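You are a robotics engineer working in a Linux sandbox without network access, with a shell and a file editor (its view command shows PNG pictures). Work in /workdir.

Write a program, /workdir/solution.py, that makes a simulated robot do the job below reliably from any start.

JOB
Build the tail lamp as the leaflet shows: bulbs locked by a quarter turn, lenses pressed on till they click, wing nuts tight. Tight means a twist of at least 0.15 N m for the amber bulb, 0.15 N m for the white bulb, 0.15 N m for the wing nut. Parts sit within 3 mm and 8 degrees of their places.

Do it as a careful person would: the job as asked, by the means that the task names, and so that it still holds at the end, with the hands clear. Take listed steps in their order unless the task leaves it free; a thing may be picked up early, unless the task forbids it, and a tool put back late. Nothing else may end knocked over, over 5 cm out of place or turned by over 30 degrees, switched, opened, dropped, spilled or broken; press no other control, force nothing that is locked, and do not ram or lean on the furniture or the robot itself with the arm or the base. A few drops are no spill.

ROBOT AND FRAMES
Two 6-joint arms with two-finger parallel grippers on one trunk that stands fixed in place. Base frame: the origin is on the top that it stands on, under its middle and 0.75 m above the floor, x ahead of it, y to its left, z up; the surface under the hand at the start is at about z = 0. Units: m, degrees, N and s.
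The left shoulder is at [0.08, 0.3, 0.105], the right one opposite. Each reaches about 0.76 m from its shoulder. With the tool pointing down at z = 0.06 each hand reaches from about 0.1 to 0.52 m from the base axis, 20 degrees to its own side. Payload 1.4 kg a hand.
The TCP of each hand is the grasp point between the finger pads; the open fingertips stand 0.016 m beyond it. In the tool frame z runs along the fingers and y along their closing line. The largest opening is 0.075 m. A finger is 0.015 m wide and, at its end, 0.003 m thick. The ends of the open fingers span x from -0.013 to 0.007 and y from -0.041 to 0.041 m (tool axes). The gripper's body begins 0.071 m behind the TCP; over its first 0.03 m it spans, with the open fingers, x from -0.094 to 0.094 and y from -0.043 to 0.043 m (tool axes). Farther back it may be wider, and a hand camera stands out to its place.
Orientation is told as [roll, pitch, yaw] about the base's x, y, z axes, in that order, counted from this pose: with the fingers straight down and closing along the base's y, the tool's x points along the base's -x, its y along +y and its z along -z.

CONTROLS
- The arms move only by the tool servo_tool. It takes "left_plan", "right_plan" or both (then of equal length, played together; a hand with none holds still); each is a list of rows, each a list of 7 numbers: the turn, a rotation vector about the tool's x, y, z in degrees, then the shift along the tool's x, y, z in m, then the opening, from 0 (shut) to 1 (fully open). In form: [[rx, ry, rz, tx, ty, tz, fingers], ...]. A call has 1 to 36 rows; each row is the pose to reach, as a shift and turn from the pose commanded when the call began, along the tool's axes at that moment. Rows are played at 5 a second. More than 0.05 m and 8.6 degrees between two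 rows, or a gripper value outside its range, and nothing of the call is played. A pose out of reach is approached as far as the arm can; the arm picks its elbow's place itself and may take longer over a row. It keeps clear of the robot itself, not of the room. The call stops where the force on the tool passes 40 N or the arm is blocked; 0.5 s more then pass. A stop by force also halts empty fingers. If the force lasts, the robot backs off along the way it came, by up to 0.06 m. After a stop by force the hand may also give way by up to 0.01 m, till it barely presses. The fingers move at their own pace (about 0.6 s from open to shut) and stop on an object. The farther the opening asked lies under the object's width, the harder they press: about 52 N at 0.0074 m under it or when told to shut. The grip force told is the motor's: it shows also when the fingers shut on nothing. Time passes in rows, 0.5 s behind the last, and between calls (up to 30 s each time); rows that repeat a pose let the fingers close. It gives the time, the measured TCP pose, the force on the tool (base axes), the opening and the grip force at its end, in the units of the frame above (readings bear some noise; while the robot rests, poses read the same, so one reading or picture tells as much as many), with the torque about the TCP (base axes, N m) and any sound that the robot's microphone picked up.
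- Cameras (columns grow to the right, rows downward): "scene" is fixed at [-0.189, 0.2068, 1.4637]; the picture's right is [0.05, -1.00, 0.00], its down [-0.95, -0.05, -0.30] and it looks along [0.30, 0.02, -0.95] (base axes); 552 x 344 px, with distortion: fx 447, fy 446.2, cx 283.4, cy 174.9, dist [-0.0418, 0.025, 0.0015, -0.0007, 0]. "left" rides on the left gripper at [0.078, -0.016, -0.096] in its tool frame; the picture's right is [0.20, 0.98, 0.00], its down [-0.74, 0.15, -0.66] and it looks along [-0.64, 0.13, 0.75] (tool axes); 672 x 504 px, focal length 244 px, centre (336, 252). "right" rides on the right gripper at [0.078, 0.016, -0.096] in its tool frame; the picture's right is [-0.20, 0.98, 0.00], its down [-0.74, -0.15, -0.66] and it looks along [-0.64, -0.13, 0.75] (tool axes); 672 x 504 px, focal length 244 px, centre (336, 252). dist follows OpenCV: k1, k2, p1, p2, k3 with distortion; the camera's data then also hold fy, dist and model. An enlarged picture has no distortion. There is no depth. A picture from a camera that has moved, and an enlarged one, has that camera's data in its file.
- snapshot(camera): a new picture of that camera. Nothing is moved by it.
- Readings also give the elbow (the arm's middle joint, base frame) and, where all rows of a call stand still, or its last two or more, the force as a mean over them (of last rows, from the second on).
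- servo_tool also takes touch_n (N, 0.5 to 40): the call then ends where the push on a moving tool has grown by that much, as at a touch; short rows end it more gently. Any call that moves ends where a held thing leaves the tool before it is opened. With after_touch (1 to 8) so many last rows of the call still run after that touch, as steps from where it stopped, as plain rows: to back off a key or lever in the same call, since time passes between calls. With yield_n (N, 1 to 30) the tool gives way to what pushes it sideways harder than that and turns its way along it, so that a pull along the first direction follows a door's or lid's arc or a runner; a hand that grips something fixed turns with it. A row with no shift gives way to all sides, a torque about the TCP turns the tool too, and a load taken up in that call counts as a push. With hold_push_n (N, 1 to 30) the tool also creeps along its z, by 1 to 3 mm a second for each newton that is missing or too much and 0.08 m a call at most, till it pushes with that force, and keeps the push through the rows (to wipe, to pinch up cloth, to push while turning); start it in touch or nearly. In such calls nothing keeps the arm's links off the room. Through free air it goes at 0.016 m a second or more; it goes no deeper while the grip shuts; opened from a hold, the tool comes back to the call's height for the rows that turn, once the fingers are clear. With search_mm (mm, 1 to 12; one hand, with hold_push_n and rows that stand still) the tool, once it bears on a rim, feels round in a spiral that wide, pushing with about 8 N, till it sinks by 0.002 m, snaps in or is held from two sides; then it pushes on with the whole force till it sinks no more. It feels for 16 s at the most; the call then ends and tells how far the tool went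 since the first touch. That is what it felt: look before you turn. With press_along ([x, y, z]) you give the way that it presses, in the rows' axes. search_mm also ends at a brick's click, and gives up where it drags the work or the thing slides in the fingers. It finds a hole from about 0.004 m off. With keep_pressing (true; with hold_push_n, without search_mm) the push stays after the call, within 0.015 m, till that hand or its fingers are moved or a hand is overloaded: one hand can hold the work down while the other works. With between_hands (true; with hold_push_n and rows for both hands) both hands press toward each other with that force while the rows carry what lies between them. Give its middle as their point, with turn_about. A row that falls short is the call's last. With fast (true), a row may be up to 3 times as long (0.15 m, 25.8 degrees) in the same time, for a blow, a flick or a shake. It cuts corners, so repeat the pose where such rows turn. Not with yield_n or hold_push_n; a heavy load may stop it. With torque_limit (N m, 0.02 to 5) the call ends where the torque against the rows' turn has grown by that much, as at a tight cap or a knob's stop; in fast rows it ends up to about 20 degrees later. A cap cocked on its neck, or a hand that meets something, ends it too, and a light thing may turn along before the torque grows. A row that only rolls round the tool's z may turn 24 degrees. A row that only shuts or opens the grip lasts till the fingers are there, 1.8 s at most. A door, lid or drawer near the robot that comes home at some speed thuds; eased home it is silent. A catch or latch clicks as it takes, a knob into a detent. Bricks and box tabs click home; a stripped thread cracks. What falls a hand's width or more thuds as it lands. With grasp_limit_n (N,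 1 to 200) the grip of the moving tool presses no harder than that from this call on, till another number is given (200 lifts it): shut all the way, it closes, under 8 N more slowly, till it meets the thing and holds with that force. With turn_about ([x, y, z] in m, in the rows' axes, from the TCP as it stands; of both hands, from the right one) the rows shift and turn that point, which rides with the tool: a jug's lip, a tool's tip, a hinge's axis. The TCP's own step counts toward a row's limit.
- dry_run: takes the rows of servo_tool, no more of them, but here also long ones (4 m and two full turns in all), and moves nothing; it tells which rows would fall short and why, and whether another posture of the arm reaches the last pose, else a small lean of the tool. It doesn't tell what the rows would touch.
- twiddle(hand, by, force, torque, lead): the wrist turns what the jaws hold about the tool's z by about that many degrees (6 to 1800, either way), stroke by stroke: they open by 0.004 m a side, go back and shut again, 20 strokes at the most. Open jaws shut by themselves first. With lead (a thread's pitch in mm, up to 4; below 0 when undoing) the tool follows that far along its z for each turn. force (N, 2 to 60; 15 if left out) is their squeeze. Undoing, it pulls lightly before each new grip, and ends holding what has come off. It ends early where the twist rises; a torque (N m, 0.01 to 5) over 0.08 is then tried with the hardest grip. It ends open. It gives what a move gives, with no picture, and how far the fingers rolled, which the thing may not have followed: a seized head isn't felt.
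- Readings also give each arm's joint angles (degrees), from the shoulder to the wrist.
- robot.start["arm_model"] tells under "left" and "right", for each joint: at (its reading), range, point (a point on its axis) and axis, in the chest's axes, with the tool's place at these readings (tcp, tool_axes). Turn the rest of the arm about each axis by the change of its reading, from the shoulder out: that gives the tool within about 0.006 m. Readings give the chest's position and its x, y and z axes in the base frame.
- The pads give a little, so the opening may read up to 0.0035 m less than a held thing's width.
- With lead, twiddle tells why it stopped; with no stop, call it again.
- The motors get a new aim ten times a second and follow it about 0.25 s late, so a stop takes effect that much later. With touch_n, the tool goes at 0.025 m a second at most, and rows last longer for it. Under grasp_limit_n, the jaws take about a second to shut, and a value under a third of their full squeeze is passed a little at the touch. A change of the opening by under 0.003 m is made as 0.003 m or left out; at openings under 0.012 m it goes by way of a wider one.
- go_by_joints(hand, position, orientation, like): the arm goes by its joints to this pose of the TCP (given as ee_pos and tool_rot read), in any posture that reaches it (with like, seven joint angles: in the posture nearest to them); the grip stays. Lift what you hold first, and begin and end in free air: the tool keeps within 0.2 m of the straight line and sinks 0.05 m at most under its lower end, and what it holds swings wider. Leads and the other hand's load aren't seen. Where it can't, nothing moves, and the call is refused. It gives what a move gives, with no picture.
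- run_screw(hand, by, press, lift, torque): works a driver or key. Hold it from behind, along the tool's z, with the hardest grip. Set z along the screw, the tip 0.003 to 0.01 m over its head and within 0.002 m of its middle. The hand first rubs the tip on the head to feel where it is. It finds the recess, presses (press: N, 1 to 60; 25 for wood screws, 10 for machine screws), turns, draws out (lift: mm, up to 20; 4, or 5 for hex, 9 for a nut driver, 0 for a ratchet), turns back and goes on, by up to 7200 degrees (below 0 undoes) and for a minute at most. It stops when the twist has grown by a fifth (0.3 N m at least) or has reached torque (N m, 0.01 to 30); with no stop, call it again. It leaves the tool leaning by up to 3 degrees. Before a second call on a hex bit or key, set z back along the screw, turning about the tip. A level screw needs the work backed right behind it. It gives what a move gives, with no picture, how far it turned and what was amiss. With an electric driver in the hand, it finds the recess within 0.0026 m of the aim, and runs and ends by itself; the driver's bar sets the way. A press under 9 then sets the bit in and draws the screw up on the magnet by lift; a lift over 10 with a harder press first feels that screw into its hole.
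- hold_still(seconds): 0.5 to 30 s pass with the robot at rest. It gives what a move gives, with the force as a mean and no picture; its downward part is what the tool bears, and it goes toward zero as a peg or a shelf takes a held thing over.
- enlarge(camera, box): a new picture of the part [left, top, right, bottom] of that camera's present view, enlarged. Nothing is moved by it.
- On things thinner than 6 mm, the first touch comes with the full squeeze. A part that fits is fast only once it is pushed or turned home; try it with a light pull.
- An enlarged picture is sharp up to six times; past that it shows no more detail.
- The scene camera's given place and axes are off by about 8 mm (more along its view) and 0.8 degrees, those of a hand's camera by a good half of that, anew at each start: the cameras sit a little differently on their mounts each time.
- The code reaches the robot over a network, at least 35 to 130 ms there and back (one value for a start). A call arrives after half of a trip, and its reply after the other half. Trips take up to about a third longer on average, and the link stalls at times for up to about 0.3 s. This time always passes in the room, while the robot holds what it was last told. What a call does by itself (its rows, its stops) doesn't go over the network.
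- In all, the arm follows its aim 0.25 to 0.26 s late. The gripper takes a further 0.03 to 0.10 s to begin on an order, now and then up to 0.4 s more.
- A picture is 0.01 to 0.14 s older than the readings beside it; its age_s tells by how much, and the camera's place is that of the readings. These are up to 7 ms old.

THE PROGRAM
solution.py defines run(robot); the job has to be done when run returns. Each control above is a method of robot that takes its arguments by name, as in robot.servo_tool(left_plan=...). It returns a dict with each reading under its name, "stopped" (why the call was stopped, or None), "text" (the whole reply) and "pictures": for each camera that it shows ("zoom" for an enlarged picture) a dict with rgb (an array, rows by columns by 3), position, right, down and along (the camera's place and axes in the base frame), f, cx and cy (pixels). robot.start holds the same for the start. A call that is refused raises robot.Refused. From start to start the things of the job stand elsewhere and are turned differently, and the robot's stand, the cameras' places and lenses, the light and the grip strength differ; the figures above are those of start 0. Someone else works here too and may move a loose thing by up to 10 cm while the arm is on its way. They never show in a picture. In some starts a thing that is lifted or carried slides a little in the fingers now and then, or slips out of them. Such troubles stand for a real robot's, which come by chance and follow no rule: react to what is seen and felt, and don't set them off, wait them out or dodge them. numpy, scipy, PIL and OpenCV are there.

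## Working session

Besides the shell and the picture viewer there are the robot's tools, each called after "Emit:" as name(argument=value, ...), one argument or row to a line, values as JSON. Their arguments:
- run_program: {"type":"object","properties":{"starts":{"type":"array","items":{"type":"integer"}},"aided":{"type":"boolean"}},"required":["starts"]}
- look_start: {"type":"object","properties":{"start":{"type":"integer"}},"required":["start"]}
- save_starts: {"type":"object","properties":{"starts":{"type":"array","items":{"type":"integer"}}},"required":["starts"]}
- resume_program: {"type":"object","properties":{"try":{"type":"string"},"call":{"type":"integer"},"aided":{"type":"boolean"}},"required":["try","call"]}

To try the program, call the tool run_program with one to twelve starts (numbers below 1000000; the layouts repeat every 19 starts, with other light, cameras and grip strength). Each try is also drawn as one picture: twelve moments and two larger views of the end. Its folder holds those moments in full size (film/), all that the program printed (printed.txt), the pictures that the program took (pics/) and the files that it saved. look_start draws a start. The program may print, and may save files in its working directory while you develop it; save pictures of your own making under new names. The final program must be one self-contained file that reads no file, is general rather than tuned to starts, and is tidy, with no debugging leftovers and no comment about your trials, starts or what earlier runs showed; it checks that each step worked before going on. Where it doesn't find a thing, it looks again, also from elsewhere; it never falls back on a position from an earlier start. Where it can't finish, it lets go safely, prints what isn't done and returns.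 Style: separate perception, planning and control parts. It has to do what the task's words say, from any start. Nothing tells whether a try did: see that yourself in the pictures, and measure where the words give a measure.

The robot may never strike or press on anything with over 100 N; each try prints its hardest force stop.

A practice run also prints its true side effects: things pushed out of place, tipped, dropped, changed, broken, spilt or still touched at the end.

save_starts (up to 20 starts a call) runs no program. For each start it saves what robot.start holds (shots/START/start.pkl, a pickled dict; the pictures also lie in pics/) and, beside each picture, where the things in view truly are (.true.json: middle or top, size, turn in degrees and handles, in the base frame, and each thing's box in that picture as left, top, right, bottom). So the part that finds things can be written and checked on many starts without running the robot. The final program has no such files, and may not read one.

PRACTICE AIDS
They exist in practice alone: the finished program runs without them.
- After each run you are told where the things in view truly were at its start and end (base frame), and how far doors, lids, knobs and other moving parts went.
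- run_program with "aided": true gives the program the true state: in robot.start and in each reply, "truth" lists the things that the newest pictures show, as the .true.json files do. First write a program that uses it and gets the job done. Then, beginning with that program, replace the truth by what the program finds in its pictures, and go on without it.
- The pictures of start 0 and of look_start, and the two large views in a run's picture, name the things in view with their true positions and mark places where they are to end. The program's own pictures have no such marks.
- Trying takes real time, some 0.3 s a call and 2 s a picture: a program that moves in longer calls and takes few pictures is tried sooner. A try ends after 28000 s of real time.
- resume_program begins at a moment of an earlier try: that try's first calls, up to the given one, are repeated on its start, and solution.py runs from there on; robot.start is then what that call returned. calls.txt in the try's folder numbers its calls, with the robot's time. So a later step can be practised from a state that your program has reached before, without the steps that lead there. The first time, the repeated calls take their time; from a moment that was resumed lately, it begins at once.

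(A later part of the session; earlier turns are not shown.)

Emit:
run_program(
  starts=[50,51,52,53,54,55,58,59,63,66],
)

```text
start 50: the program ran to its end; ended at 3019 s after 1945 calls; force stops 0; side effects: none; picture: runs/036_start50/film.png
truly, at the start (base frame, m): lens seal middle [0.455, 0.195, 0.014], turned -90.0 degrees; reflector middle [0.221, 0.251, 0.007], turned 155.0 degrees; reflector middle [0.387, 0.481, 0.007], turned 69.0 degrees; reflector middle [0.145, 0.06, 0.007], turned -150.0 degrees; wire guard middle [0.471, -0.115, 0.032], turned -89.0 degrees; amber bulb middle [0.274, 0.375, 0.027], turned -90.0 degrees; white bulb middle [0.329, 0.242, 0.011], turned -41.0 degrees; white bulb middle [0.341, 0.328, 0.011], turned 106.0 degrees; amber lens middle [0.057, -0.126, 0.026], turned -135.0 degrees; red lens middle [0.272, -0.268, 0.026], turned -14.0 degrees; white lens middle [0.327, -0.17, 0.026], turned -91.0 degrees; wing nut middle [0.217, -0.044, 0.007], turned 168.0 degrees; slider block middle [0.42, -0.445, 0.009], turned -90.0 degrees; slider block middle [0.36, -0.445, 0.009], turned -90.0 degrees; cross pin middle [0.281, -0.445, 0.015], turned -90.0 degrees; tail lamp leaflet middle [0.609, 0.137, 0.133], turned -88.0 degrees
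truly, at the end (base frame, m): wire guard middle [0.331, 0.08, 0.064], turned 90.0 degrees; amber lens middle [0.33, 0.142, 0.061], turned -90.0 degrees; white lens middle [0.33, 0.018, 0.061], turned 0.0 degrees; wing nut middle [0.326, -0.036, 0.047], turned -58.0 degrees; cross pin middle [0.281, -0.445, 0.015], turned -90.0 degrees; slider block middle [0.36, -0.445, 0.009], turned -90.0 degrees; rubber boot middle [0.28, -0.55, 0.025], turned -90.0 degrees; slider block middle [0.42, -0.445, 0.009], turned -90.0 degrees; boot band middle [0.4, -0.545, 0.005], turned -90.0 degrees; tail lamp leaflet middle [0.609, 0.137, 0.133], turned -88.0 degrees
STOPPED no wing nut was found 1

start 51: the program ran to its end; ended at 316 s after 247 calls; force stops 0; side effects: tl seal is still touched; picture: runs/036_start51/film.png
truly, at the start (base frame, m): lens seal middle [0.455, -0.005, 0.014], turned -90.0 degrees; reflector middle [0.227, 0.035, 0.007], turned -147.0 degrees; reflector middle [0.505, 0.234, 0.007], turned 65.0 degrees; reflector middle [0.19, -0.06, 0.007], turned -78.0 degrees; wire guard middle [0.412, -0.271, 0.032], turned -101.0 degrees; amber bulb middle [0.338, 0.297, 0.011], turned 37.0 degrees; white bulb middle [0.336, 0.214, 0.011], turned 165.0 degrees; white bulb middle [0.438, 0.142, 0.011], turned -56.0 degrees; amber lens middle [0.275, -0.445, 0.026], turned -48.0 degrees; red lens middle [0.454, -0.471, 0.026], turned -54.0 degrees; white lens middle [0.217, -0.338, 0.026], turned 89.0 degrees; wing nut middle [0.101, -0.152, 0.007], turned -105.0 degrees; tail lamp leaflet middle [0.61, -0.131, 0.133], turned -92.0 degrees; slider block middle [0.42, -0.645, 0.009], turned -90.0 degrees
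truly, at the end (base frame, m): lens seal middle [0.328, -0.122, 0.065], turned -90.0 degrees; reflector middle [0.227, 0.035, 0.007], turned -147.0 degrees; reflector middle [0.19, -0.06, 0.007], turned -78.0 degrees; wire guard middle [0.412, -0.271, 0.032], turned -101.0 degrees; white bulb middle [0.336, 0.214, 0.011], turned 165.0 degrees; amber lens middle [0.275, -0.445, 0.026], turned -48.0 degrees; red lens middle [0.454, -0.471, 0.026], turned -54.0 degrees; white lens middle [0.217, -0.338, 0.026], turned 89.0 degrees; wing nut middle [0.179, -0.155, 0.007], turned 115.0 degrees; wing nut middle [0.101, -0.152, 0.007], turned -105.0 degrees; tail lamp leaflet middle [0.61, -0.131, 0.133], turned -92.0 degrees; pressure plate middle [0.265, 0.745, 0.01], turned -90.0 degrees
STOPPED there is no room to put down the seal 13
The right arm is not clear yet: there is no room to put down the seal.
The right arm is not clear yet: there is no room to put down the seal.
The right arm is not clear yet: there is no room to put down the seal.

start 52: the program ran to its end; ended at 2620 s after 1549 calls; force stops 0; side effects: none; picture: runs/036_start52/film.png
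truly, at the start (base frame, m): lens seal middle [0.455, 0.095, 0.014], turned -90.0 degrees; reflector middle [0.194, 0.026, 0.007], turned -50.0 degrees; reflector middle [0.289, 0.192, 0.007], turned 96.0 degrees; reflector middle [0.46, 0.285, 0.007], turned -150.0 degrees; wire guard middle [0.436, -0.162, 0.032], turned -81.0 degrees; amber bulb middle [0.122, 0.036, 0.011], turned -65.0 degrees; white bulb middle [0.225, 0.117, 0.011], turned -138.0 degrees; white bulb middle [0.386, 0.275, 0.027], turned -90.0 degrees; amber lens middle [0.186, -0.291, 0.026], turned -136.0 degrees; red lens middle [0.35, -0.409, 0.026], turned -77.0 degrees; white lens middle [0.342, -0.247, 0.026], turned 85.0 degrees; wing nut middle [0.177, -0.109, 0.007], turned -136.0 degrees; wing nut middle [0.233, -0.088, 0.007], turned 167.0 degrees; slider block middle [0.42, -0.545, 0.009], turned -90.0 degrees; slider block middle [0.36, -0.545, 0.009], turned -90.0 degrees; tail lamp leaflet middle [0.605, -0.072, 0.133], turned -92.0 degrees
truly, at the end (base frame, m): lens seal middle [0.329, -0.019, 0.034], turned -90.0 degrees; wire guard middle [0.33, -0.021, 0.064], turned -90.0 degrees; red lens middle [0.33, -0.02, 0.061], turned 0.0 degrees; white lens middle [0.33, -0.082, 0.061], turned -180.0 degrees; wing nut middle [0.33, -0.146, 0.044], turned -96.0 degrees; cross pin middle [0.281, -0.545, 0.015], turned -90.0 degrees; slider block middle [0.36, -0.545, 0.009], turned -90.0 degrees; slider block middle [0.42, -0.545, 0.009], turned -90.0 degrees; rubber boot middle [0.28, -0.65, 0.025], turned -90.0 degrees; boot band middle [0.4, -0.645, 0.005], turned -90.0 degrees
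BUILT

start 53: the program ran to its end; ended at 2111 s after 1318 calls; force stops 0; side effects: none; picture: runs/036_start53/film.png
truly, at the start (base frame, m): lens seal middle [0.455, 0.195, 0.014], turned -90.0 degrees; reflector middle [0.452, 0.335, 0.007], turned -126.0 degrees; reflector middle [0.128, 0.043, 0.007], turned -119.0 degrees; reflector middle [0.208, 0.145, 0.007], turned -7.0 degrees; wire guard middle [0.432, -0.105, 0.032], turned -94.0 degrees; amber bulb middle [0.286, 0.46, 0.011], turned 123.0 degrees; white bulb middle [0.342, 0.406, 0.011], turned 46.0 degrees; white bulb middle [0.412, 0.483, 0.011], turned 104.0 degrees; amber lens middle [0.155, -0.246, 0.026], turned 81.0 degrees; red lens middle [0.266, -0.242, 0.026], turned 73.0 degrees; white lens middle [0.227, -0.145, 0.026], turned -103.0 degrees; wing nut middle [0.239, -0.014, 0.007], turned 33.0 degrees; wing nut middle [0.175, -0.037, 0.007], turned 24.0 degrees; slider block middle [0.42, -0.445, 0.009], turned -90.0 degrees; slider block middle [0.36, -0.445, 0.009], turned -90.0 degrees; cross pin middle [0.281, -0.445, 0.015], turned -90.0 degrees
truly, at the end (base frame, m): wire guard middle [0.33, 0.081, 0.064], turned -90.0 degrees; amber lens middle [0.33, 0.142, 0.061], turned -180.0 degrees; red lens middle [0.33, 0.08, 0.061], turned 180.0 degrees; white lens middle [0.33, 0.018, 0.061], turned -90.0 degrees; wing nut middle [0.33, -0.046, 0.044], turned -84.0 degrees; cross pin middle [0.281, -0.445, 0.015], turned -90.0 degrees; slider block middle [0.36, -0.445, 0.009], turned -90.0 degrees; rubber boot middle [0.28, -0.55, 0.025], turned -90.0 degrees; slider block middle [0.42, -0.445, 0.009], turned -90.0 degrees; boot band middle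 [0.4, -0.545, 0.005], turned -90.0 degrees
BUILT

start 54: the program ran to its end; ended at 301 s after 228 calls; force stops 0; side effects: tl seal is still touched; picture: runs/036_start54/film.png
truly, at the start (base frame, m): lens seal middle [0.455, -0.005, 0.014], turned -90.0 degrees; reflector middle [0.326, 0.099, 0.007], turned -63.0 degrees; reflector middle [0.219, -0.048, 0.007], turned -99.0 degrees; reflector middle [0.146, -0.012, 0.007], turned 31.0 degrees; wire guard middle [0.464, -0.269, 0.032], turned -91.0 degrees; amber bulb middle [0.262, 0.221, 0.011], turned 96.0 degrees; white bulb middle [0.431, 0.292, 0.011], turned 30.0 degrees; white bulb middle [0.522, 0.195, 0.011], turned 18.0 degrees; amber lens middle [0.217, -0.477, 0.026], turned -94.0 degrees; red lens middle [0.387, -0.345, 0.026], turned -69.0 degrees; white lens middle [0.202, -0.322, 0.026], turned 1.0 degrees; tail lamp leaflet middle [0.603, -0.168, 0.133], turned -90.0 degrees; slider block middle [0.42, -0.645, 0.009], turned -90.0 degrees
truly, at the end (base frame, m): lens seal middle [0.328, -0.122, 0.077], turned -90.0 degrees; reflector middle [0.326, 0.099, 0.007], turned -63.0 degrees; reflector middle [0.219, -0.048, 0.007], turned -99.0 degrees; reflector middle [0.146, -0.012, 0.007], turned 31.0 degrees; wire guard middle [0.464, -0.269, 0.032], turned -91.0 degrees; amber bulb middle [0.262, 0.221, 0.011], turned 96.0 degrees; white bulb middle [0.431, 0.292, 0.011], turned 30.0 degrees; white bulb middle [0.522, 0.195, 0.011], turned 18.0 degrees; amber lens middle [0.217, -0.477, 0.026], turned -94.0 degrees; red lens middle [0.387, -0.345, 0.026], turned -69.0 degrees; white lens middle [0.202, -0.322, 0.026], turned 1.0 degrees; wing nut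 middle [0.245, -0.265, 0.007], turned 178.0 degrees; wing nut middle [0.231, -0.14, 0.007], turned 124.0 degrees; tail lamp leaflet middle [0.603, -0.168, 0.133], turned -90.0 degrees; pressure plate middle [0.265, 0.745, 0.01], turned -90.0 degrees
STOPPED there is no room to put down the seal 13
The right arm is not clear yet: there is no room to put down the seal.
The right arm is not clear yet: there is no room to put down the seal.
The right arm is not clear yet: there is no room to put down the seal.

start 55: the program ran to its end; ended at 321 s after 240 calls; force stops 0; side effects: tl seal is still touched; picture: runs/036_start55/film.png
truly, at the start (base frame, m): lens seal middle [0.455, 0.095, 0.014], turned -90.0 degrees; reflector middle [0.127, -0.094, 0.007], turned -162.0 degrees; reflector middle [0.479, 0.256, 0.007], turned -113.0 degrees; reflector middle [0.141, -0.012, 0.007], turned 15.0 degrees; wire guard middle [0.435, -0.196, 0.032], turned -86.0 degrees; amber bulb middle [0.243, 0.372, 0.011], turned 152.0 degrees; white bulb middle [0.322, 0.373, 0.011], turned 46.0 degrees; white bulb middle [0.398, 0.233, 0.011], turned -179.0 degrees; amber lens middle [0.305, -0.319, 0.026], turned -134.0 degrees; red lens middle [0.317, -0.466, 0.026], turned -62.0 degrees; white lens middle [0.194, -0.177, 0.026], turned -82.0 degrees; wing nut middle [0.254, -0.049, 0.009], turned -77.0 degrees; wing nut middle [0.209, -0.054, 0.007], turned 27.0 degrees; slider block middle [0.42, -0.545, 0.009], turned -90.0 degrees; slider block middle [0.36, -0.545, 0.009], turned -90.0 degrees; tail lamp leaflet middle [0.605, -0.008, 0.133], turned -88.0 degrees
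truly, at the end (base frame, m): lens seal middle [0.33, -0.021, 0.064], turned -90.0 degrees; reflector middle [0.127, -0.094, 0.007], turned -162.0 degrees; reflector middle [0.479, 0.256, 0.007], turned -113.0 degrees; reflector middle [0.141, -0.012, 0.007], turned 15.0 degrees; wire guard middle [0.435, -0.196, 0.032], turned -86.0 degrees; amber bulb middle [0.243, 0.372, 0.011], turned 152.0 degrees; white bulb middle [0.322, 0.373, 0.011], turned 46.0 degrees; white bulb middle [0.398, 0.233, 0.011], turned -179.0 degrees; amber lens middle [0.305, -0.319, 0.026], turned -134.0 degrees; red lens middle [0.317, -0.466, 0.026], turned -62.0 degrees; white lens middle [0.194, -0.177, 0.026], turned -82.0 degrees; wing nut middle [0.254, -0.049, 0.009], turned -77.0 degrees; wing nut middle [0.209, -0.054, 0.007], turned 27.0 degrees; cross pin middle [0.281, -0.545, 0.015], turned -90.0 degrees; slider block middle [0.36, -0.545, 0.009], turned -90.0 degrees; tail lamp leaflet middle [0.605, -0.008, 0.133], turned -88.0 degrees
STOPPED there is no room to put down the seal 13
The left arm is not clear yet: there is no room to put down the seal.
The left arm is not clear yet: there is no room to put down the seal.
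The left arm is not clear yet: there is no room to put down the seal.

start 58: the program ran to its end; ended at 185 s after 94 calls; force stops 0; side effects: none; picture: runs/036_start58/film.png
truly, at the start (base frame, m): lens seal middle [0.455, 0.095, 0.014], turned -90.0 degrees; reflector middle [0.107, -0.056, 0.007], turned -63.0 degrees; reflector middle [0.322, 0.381, 0.007], turned -118.0 degrees; reflector middle [0.207, 0.032, 0.007], turned 110.0 degrees; wire guard middle [0.421, -0.21, 0.032], turned -101.0 degrees; amber bulb middle [0.274, 0.275, 0.027], turned -90.0 degrees; white bulb middle [0.221, 0.199, 0.011], turned -161.0 degrees; white bulb middle [0.494, 0.259, 0.011], turned 89.0 degrees; amber lens middle [0.162, -0.299, 0.026], turned 66.0 degrees; red lens middle [0.433, -0.43, 0.026], turned 43.0 degrees; white lens middle [0.314, -0.313, 0.026], turned 123.0 degrees; wing nut middle [0.219, -0.086, 0.007], turned -176.0 degrees; wing nut middle [0.067, -0.141, 0.007], turned -7.0 degrees; slider block middle [0.42, -0.545, 0.009], turned -90.0 degrees; slider block middle [0.36, -0.545, 0.009], turned -90.0 degrees; tail lamp leaflet middle [0.599, -0.089, 0.133], turned -90.0 degrees
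truly, at the end (base frame, m): lens seal middle [0.455, 0.095, 0.014], turned -90.0 degrees; reflector middle [0.107, -0.056, 0.007], turned -63.0 degrees; reflector middle [0.322, 0.381, 0.007], turned -118.0 degrees; reflector middle [0.207, 0.032, 0.007], turned 110.0 degrees; wire guard middle [0.452, -0.149, 0.032], turned -101.0 degrees; amber bulb middle [0.274, 0.275, 0.027], turned -90.0 degrees; white bulb middle [0.221, 0.199, 0.011], turned -161.0 degrees; white bulb middle [0.494, 0.259, 0.011], turned 89.0 degrees; amber lens middle [0.162, -0.299, 0.026], turned 66.0 degrees; red lens middle [0.433, -0.43, 0.026], turned 43.0 degrees; white lens middle [0.314, -0.313, 0.026], turned 123.0 degrees; wing nut middle [0.219, -0.086, 0.007], turned -176.0 degrees; wing nut middle [0.067, -0.141, 0.007], turned -7.0 degrees; cross pin middle [0.281, -0.545, 0.015], turned -90.0 degrees; slider block middle [0.36, -0.545, 0.009], turned -90.0 degrees; slider block middle [0.42, -0.545, 0.009], turned -90.0 degrees
STOPPED no way was found to bring the seal to its place 13

start 59: the program ran to its end; ended at 1866 s after 1159 calls; force stops 0; side effects: none; picture: runs/036_start59/film.png
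truly, at the start (base frame, m): lens seal middle [0.455, 0.095, 0.014], turned -90.0 degrees; reflector middle [0.472, 0.294, 0.007], turned -152.0 degrees; reflector middle [0.219, 0.032, 0.007], turned -160.0 degrees; reflector middle [0.382, 0.165, 0.007], turned 124.0 degrees; wire guard middle [0.344, -0.043, 0.032], turned 176.0 degrees; amber bulb middle [0.174, 0.108, 0.011], turned -84.0 degrees; white bulb middle [0.336, 0.311, 0.011], turned 62.0 degrees; white bulb middle [0.295, 0.225, 0.011], turned 157.0 degrees; amber lens middle [0.177, -0.285, 0.026], turned 30.0 degrees; red lens middle [0.414, -0.324, 0.026], turned 3.0 degrees; white lens middle [0.301, -0.213, 0.026], turned 164.0 degrees; wing nut middle [0.203, -0.115, 0.007], turned -90.0 degrees; wing nut middle [0.153, -0.144, 0.007], turned 166.0 degrees; slider block middle [0.42, -0.545, 0.009], turned -90.0 degrees; slider block middle [0.36, -0.545, 0.009], turned -90.0 degrees; cross pin middle [0.281, -0.545, 0.015], turned -90.0 degrees
truly, at the end (base frame, m): wire guard middle [0.329, -0.02, 0.064], turned 90.0 degrees; amber lens middle [0.33, 0.042, 0.061], turned -180.0 degrees; red lens middle [0.33, -0.02, 0.061], turned 90.0 degrees; white lens middle [0.33, -0.082, 0.061], turned -90.0 degrees; wing nut middle [0.33, -0.146, 0.044], turned -91.0 degrees; wing nut middle [0.33, 0.106, 0.044], turned -127.0 degrees; cross pin middle [0.281, -0.545, 0.015], turned -90.0 degrees; slider block middle [0.36, -0.545, 0.009], turned -90.0 degrees; slider block middle [0.42, -0.545, 0.009], turned -90.0 degrees; rubber boot middle [0.28, -0.65, 0.025], turned -90.0 degrees; boot band middle [0.4, -0.645, 0.005], turned -90.0 degrees
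BUILT

start 63: the program ran to its end; ended at 1978 s after 1145 calls; force stops 0; side effects: none; picture: runs/036_start63/film.png
truly, at the start (base frame, m): lens seal middle [0.279, 0.154, 0.014], turned -44.0 degrees; reflector middle [0.171, -0.069, 0.007], turned 170.0 degrees; reflector middle [0.205, 0.304, 0.007], turned 47.0 degrees; reflector middle [0.437, 0.021, 0.007], turned 30.0 degrees; wire guard middle [0.457, -0.113, 0.032], turned 133.0 degrees; white bulb middle [0.081, 0.046, 0.011], turned -99.0 degrees; white bulb middle [0.218, 0.122, 0.011], turned 6.0 degrees; amber lens middle [0.414, -0.343, 0.026], turned 131.0 degrees; red lens middle [0.653, -0.192, 0.026], turned 149.0 degrees; white lens middle [0.445, -0.23, 0.026], turned -165.0 degrees; wing nut middle [0.219, -0.154, 0.007], turned -22.0 degrees; wing nut middle [0.291, -0.182, 0.007], turned -167.0 degrees; tail lamp leaflet middle [0.488, 0.177, 0.133], turned -45.0 degrees; slider block middle [0.675, -0.378, 0.009], turned -45.0 degrees; slider block middle [0.718, -0.336, 0.009], turned -45.0 degrees; rubber boot middle [0.693, -0.509, 0.025], turned -45.0 degrees
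truly, at the end (base frame, m): lens seal middle [0.282, -0.028, 0.034], turned 135.0 degrees; reflector middle [0.327, -0.072, 0.039], turned 1.0 degrees; reflector middle [0.283, -0.028, 0.039], turned 30.0 degrees; wire guard middle [0.282, -0.029, 0.064], turned 135.0 degrees; white bulb middle [0.327, -0.072, 0.057], turned 120.0 degrees; white bulb middle [0.283, -0.028, 0.057], turned 121.0 degrees; amber lens middle [0.239, 0.016, 0.061], turned -135.0 degrees; red lens middle [0.283, -0.028, 0.061], turned -135.0 degrees; white lens middle [0.327, -0.072, 0.061], turned 135.0 degrees; wing nut middle [0.194, 0.061, 0.044], turned -71.0 degrees; wing nut middle [0.372, -0.117, 0.044], turned -68.0 degrees
BUILT

start 66: the program ran to its end; ended at 1042 s after 692 calls; force stops 0; side effects: none; picture: runs/036_start66/film.png
truly, at the start (base frame, m): lens seal middle [0.455, 0.395, 0.014], turned -90.0 degrees; reflector middle [0.399, 0.69, 0.007], turned 41.0 degrees; reflector middle [0.376, 0.495, 0.007], turned -3.0 degrees; reflector middle [0.217, 0.545, 0.007], turned 52.0 degrees; wire guard middle [0.423, 0.004, 0.032], turned 86.0 degrees; amber bulb middle [0.137, 0.389, 0.011], turned -91.0 degrees; white bulb middle [0.28, 0.656, 0.011], turned 135.0 degrees; white bulb middle [0.417, 0.558, 0.011], turned 177.0 degrees; amber lens middle [0.066, 0.157, 0.026], turned -98.0 degrees; red lens middle [0.306, -0.107, 0.026], turned -66.0 degrees; white lens middle [0.216, 0.152, 0.026], turned -3.0 degrees; wing nut middle [0.163, 0.248, 0.007], turned 84.0 degrees; slider block middle [0.42, -0.245, 0.009], turned -90.0 degrees; boot band middle [0.4, -0.345, 0.005], turned -90.0 degrees; slider block middle [0.36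, -0.245, 0.009], turned -90.0 degrees; rubber boot middle [0.28, -0.35, 0.025], turned -90.0 degrees
truly, at the end (base frame, m): lens seal middle [0.329, 0.28, 0.034], turned -90.0 degrees; reflector middle [0.33, 0.218, 0.039], turned -49.0 degrees; reflector middle [0.33, 0.28, 0.039], turned -34.0 degrees; reflector middle [0.33, 0.342, 0.039], turned 37.0 degrees; wire guard middle [0.423, 0.004, 0.032], turned 86.0 degrees; amber bulb middle [0.33, 0.342, 0.057], turned 91.0 degrees; white bulb middle [0.33, 0.28, 0.057], turned 150.0 degrees; white bulb middle [0.33, 0.218, 0.057], turned 59.0 degrees; amber lens middle [0.066, 0.157, 0.026], turned -98.0 degrees; red lens middle [0.306, -0.107, 0.026], turned -66.0 degrees; white lens middle [0.216, 0.152, 0.026], turned -3.0 degrees; wing nut middle [0.163, 0.248, 0.007], turned 84.0 degrees; wing nut middle [0.223, 0.058, 0.007], turned -34.0 degrees; rubber boot middle [0.28, -0.35, 0.025], turned -90.0 degrees; cross pin middle [0.281, -0.245, 0.015], turned -90.0 degrees; boot band middle [0.4, -0.345, 0.005], turned -90.0 degrees
STOPPED the arm could not follow 6
```

```bash
cd /workdir; python3 sm.py 036 | cut -c1-1100
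```

```text
50(L12) [6@341] 365search amber lens . 366:search:no free way was found [7@436] 436search_everywhere a 526<<REFUSED servo_tool row 2 steps farther than a row can; nothing moved 526:settle:row 2 steps farther than a row can; nothing moved 543:come_down:the fingers did not get down beside the amber lens 558:come_down:the fingers did not get down beside the amber lens [10@730] 803peck 846peck [11@892] 1168:close_on:the fingers closed to 3 mm on the wing nut [12@1192] 1271:close_on:the fingers closed to 2 mm on the wing nut 1284search wing nut . 1292:examine:the wing nut was not seen clearly 1293search_everywhere w 1374:search_everywhere:no wing nut was found 1375search_everywhere w 1455:search_everywhere:no wing nut was found 1456search_everywhere w 1536:search_everywhere:no wing nut was found 1537search_everywhere w 1617:search_everywhere:no wing nut was found 1618search_everywhere w 1698:search_everywhere:no wing nut was found 1699search_everywhere w 1779:search_everywhere:no wing nut was found 1780search_everywhere w 1860:search_everywhere:no wing nut was found 1861search_everywhere 
51(L13) [0@80] 111peck 129peck 151peck 182peck 194peck 218peck 220:perform:the seal would not go in 223:recover:there is no room to put down the seal 225:recover:there is no room to put down the seal 227:recover:there is no room to put down the seal 229:recover:there is no room to put down the seal 231:recover:there is no room to put down the seal 233:recover:there is no room to put down the seal 235:recover:there is no room to put down the seal 237:recover:there is no room to put down the seal 239:recover:there is no room to put down the seal STOPPED there is no room to put down the seal END 247 315.9s rss343 real453
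52(L14) [5@331] 398<<servo_tool stopped in row 14 (right hand): the held thing left the tool; the commanded pose is now the meas [7@507] 512search white lens . 543:come_down:the fingers did not get down beside the amber lens [11@708] 740:come_down:the fingers did not get down beside the wing nut 757:come_down:the fingers did not get down beside the wing nut 774:come_down:the fingers did not get down beside the wing nut 791:come_down:the fingers did not get down beside the wing nut 808:come_down:the fingers did not get down beside the wing nut 882<<servo_tool stopped in row 7 (right hand): the held thing left the tool; the commanded pose is now the measu 882:perform:stopped in row 7 (right hand): the held thing left the tool; 888search wing nut . 975peck 1006:close_on:the fingers closed to 2 mm on the wing nut 1036:close_on:the fingers closed to 0 mm on the wing nut [12@1202] 1235<<servo_tool stopped in row 2 (left hand): the held thing left the tool; the commanded pose is now the measur 1235:close_on:stopped in row 2 (left hand): the held thing left the tool;  1241search wing nut . 1
53(L15) [6@431] 435shove [7@534] 539shove 551shove [12@1024] 1058<<servo_tool stopped in row 3 (right hand): the held thing left the tool; the commanded pose is now the measu 1058:close_on:stopped in row 3 (right hand): the held thing left the tool; 1066search wing nut . 1072:examine:the wing nut was not seen clearly 1108:come_down:the fingers did not get down beside the wing nut END 1318 2110.5s rss361 real1878
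54(L16) [0@81] 110peck 129peck 145peck 159peck 183peck 198peck 200:perform:the seal would not go in 203:recover:there is no room to put down the seal 206:recover:there is no room to put down the seal 208:recover:there is no room to put down the seal 210:recover:there is no room to put down the seal 212:recover:there is no room to put down the seal 214:recover:there is no room to put down the seal 216:recover:there is no room to put down the seal 218:recover:there is no room to put down the seal 220:recover:there is no room to put down the seal STOPPED there is no room to put down the seal END 228 300.6s rss342 real428
55(L17) [0@81] 112peck 131peck 143peck 169peck 199peck 211peck 213:perform:the seal would not go in 216:recover:there is no room to put down the seal 218:recover:there is no room to put down the seal 220:recover:there is no room to put down the seal 222:recover:there is no room to put down the seal 224:recover:there is no room to put down the seal 226:recover:there is no room to put down the seal 228:recover:there is no room to put down the seal 230:recover:there is no room to put down the seal 232:recover:there is no room to put down the seal STOPPED there is no room to put down the seal END 240 321.2s rss354 real438
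58(L1) [0@81] 81:next_move:no way was found to bring the seal to its place 82:next_move:no way was found to bring the seal to its place 83:next_move:no way was found to bring the seal to its place 84:next_move:no way was found to bring the seal to its place 85:next_move:no way was found to bring the seal to its place 86:next_move:no way was found to bring the seal to its place 87:next_move:no way was found to bring the seal to its place 88:next_move:no way was found to bring the seal to its place 89:next_move:no way was found to bring the seal to its place 90:next_move:no way was found to bring the seal to its place STOPPED no way was found to bring the seal to its place END 94 184.9s rss352 real244
59(L2) [7@478] 483search amber lens . 505shove 506<<servo_tool right hand out of reach, approached as far as the arm can: row 9 (row 9: the arm would meet the  506:come_down:the arm could not follow 512shove [12@889] 895search wing nut . 900:examine:the wing nut was not seen clearly 1131:fasten:the wing nut does not sit home in its place END 1159 1866.2s rss353 real1675
63(L6) [8@498] 533:come_down:the fingers did not get down beside the red lens [12@870] 902<<servo_tool stopped in row 4 (right hand): the held thing left the tool; the commanded pose is now the measu 902:perform:stopped in row 4 (right hand): the held thing left the tool; 908search wing nut . END 1145 1978.2s rss359 real1784
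66(L9) [5@319] 358:settle:the arm is far from where it should be 376search amber lens . 376:search:no free way was found [7@521] 521search_everywhere a 583<<servo_tool right hand out of reach, approached as far as the arm can: row 2 (row 2: the arm would meet the  583:come_down:the arm could not follow 591<<servo_tool right hand out of reach, approached as far as the arm can: row 5 (row 5: the arm would meet the  591:come_down:the arm could not follow 603<<servo_tool right hand out of reach, approached as far as the arm can: row 2 (row 2: the arm would meet the  603:come_down:the arm could not follow 615<<servo_tool right hand out of reach, approached as far as the arm can: row 3 (row 3: the arm would meet the  615:come_down:the arm could not follow 622<<servo_tool right hand out of reach, approached as far as the arm can: row 1 (row 1: the arm would meet the  622:come_down:the arm could not follow 629search white lens . 639<<servo_tool right hand out of reach, approached as far as the arm can: row 2 (row 2: the arm would meet the  639:come_down:the arm could not follow 653<<servo_to
```

```bash
cd /workdir && wc -l src/*.py
```

```text
   113 src/a_geometry.py
    69 src/b_kinematics.py
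   134 src/c_solids.py
   359 src/d_models.py
   262 src/e_outline.py
   120 src/f_calibration.py
   120 src/g_eyes.py
   159 src/h_charts.py
   157 src/i_scout.py
   118 src/k_paths.py
   264 src/l_routes.py
   208 src/m_arm.py
   156 src/n_hands.py
   154 src/o_fitter.py
   220 src/z_job.py
  2613 total
```

```bash
cd /workdir && python3 sm.py 036 51 54 55 | cut -c1-220 | head -80
```

```text
51(L13) [0@80] 111peck 129peck 151peck 182peck 194peck 218peck 220:perform:the seal would not go in 223:recover:there is no room to put down the seal 225:recover:there is no room to put down the seal 227:recover:there is
54(L16) [0@81] 110peck 129peck 145peck 159peck 183peck 198peck 200:perform:the seal would not go in 203:recover:there is no room to put down the seal 206:recover:there is no room to put down the seal 208:recover:there is
55(L17) [0@81] 112peck 131peck 143peck 169peck 199peck 211peck 213:perform:the seal would not go in 216:recover:there is no room to put down the seal 218:recover:there is no room to put down the seal 220:recover:there is
```

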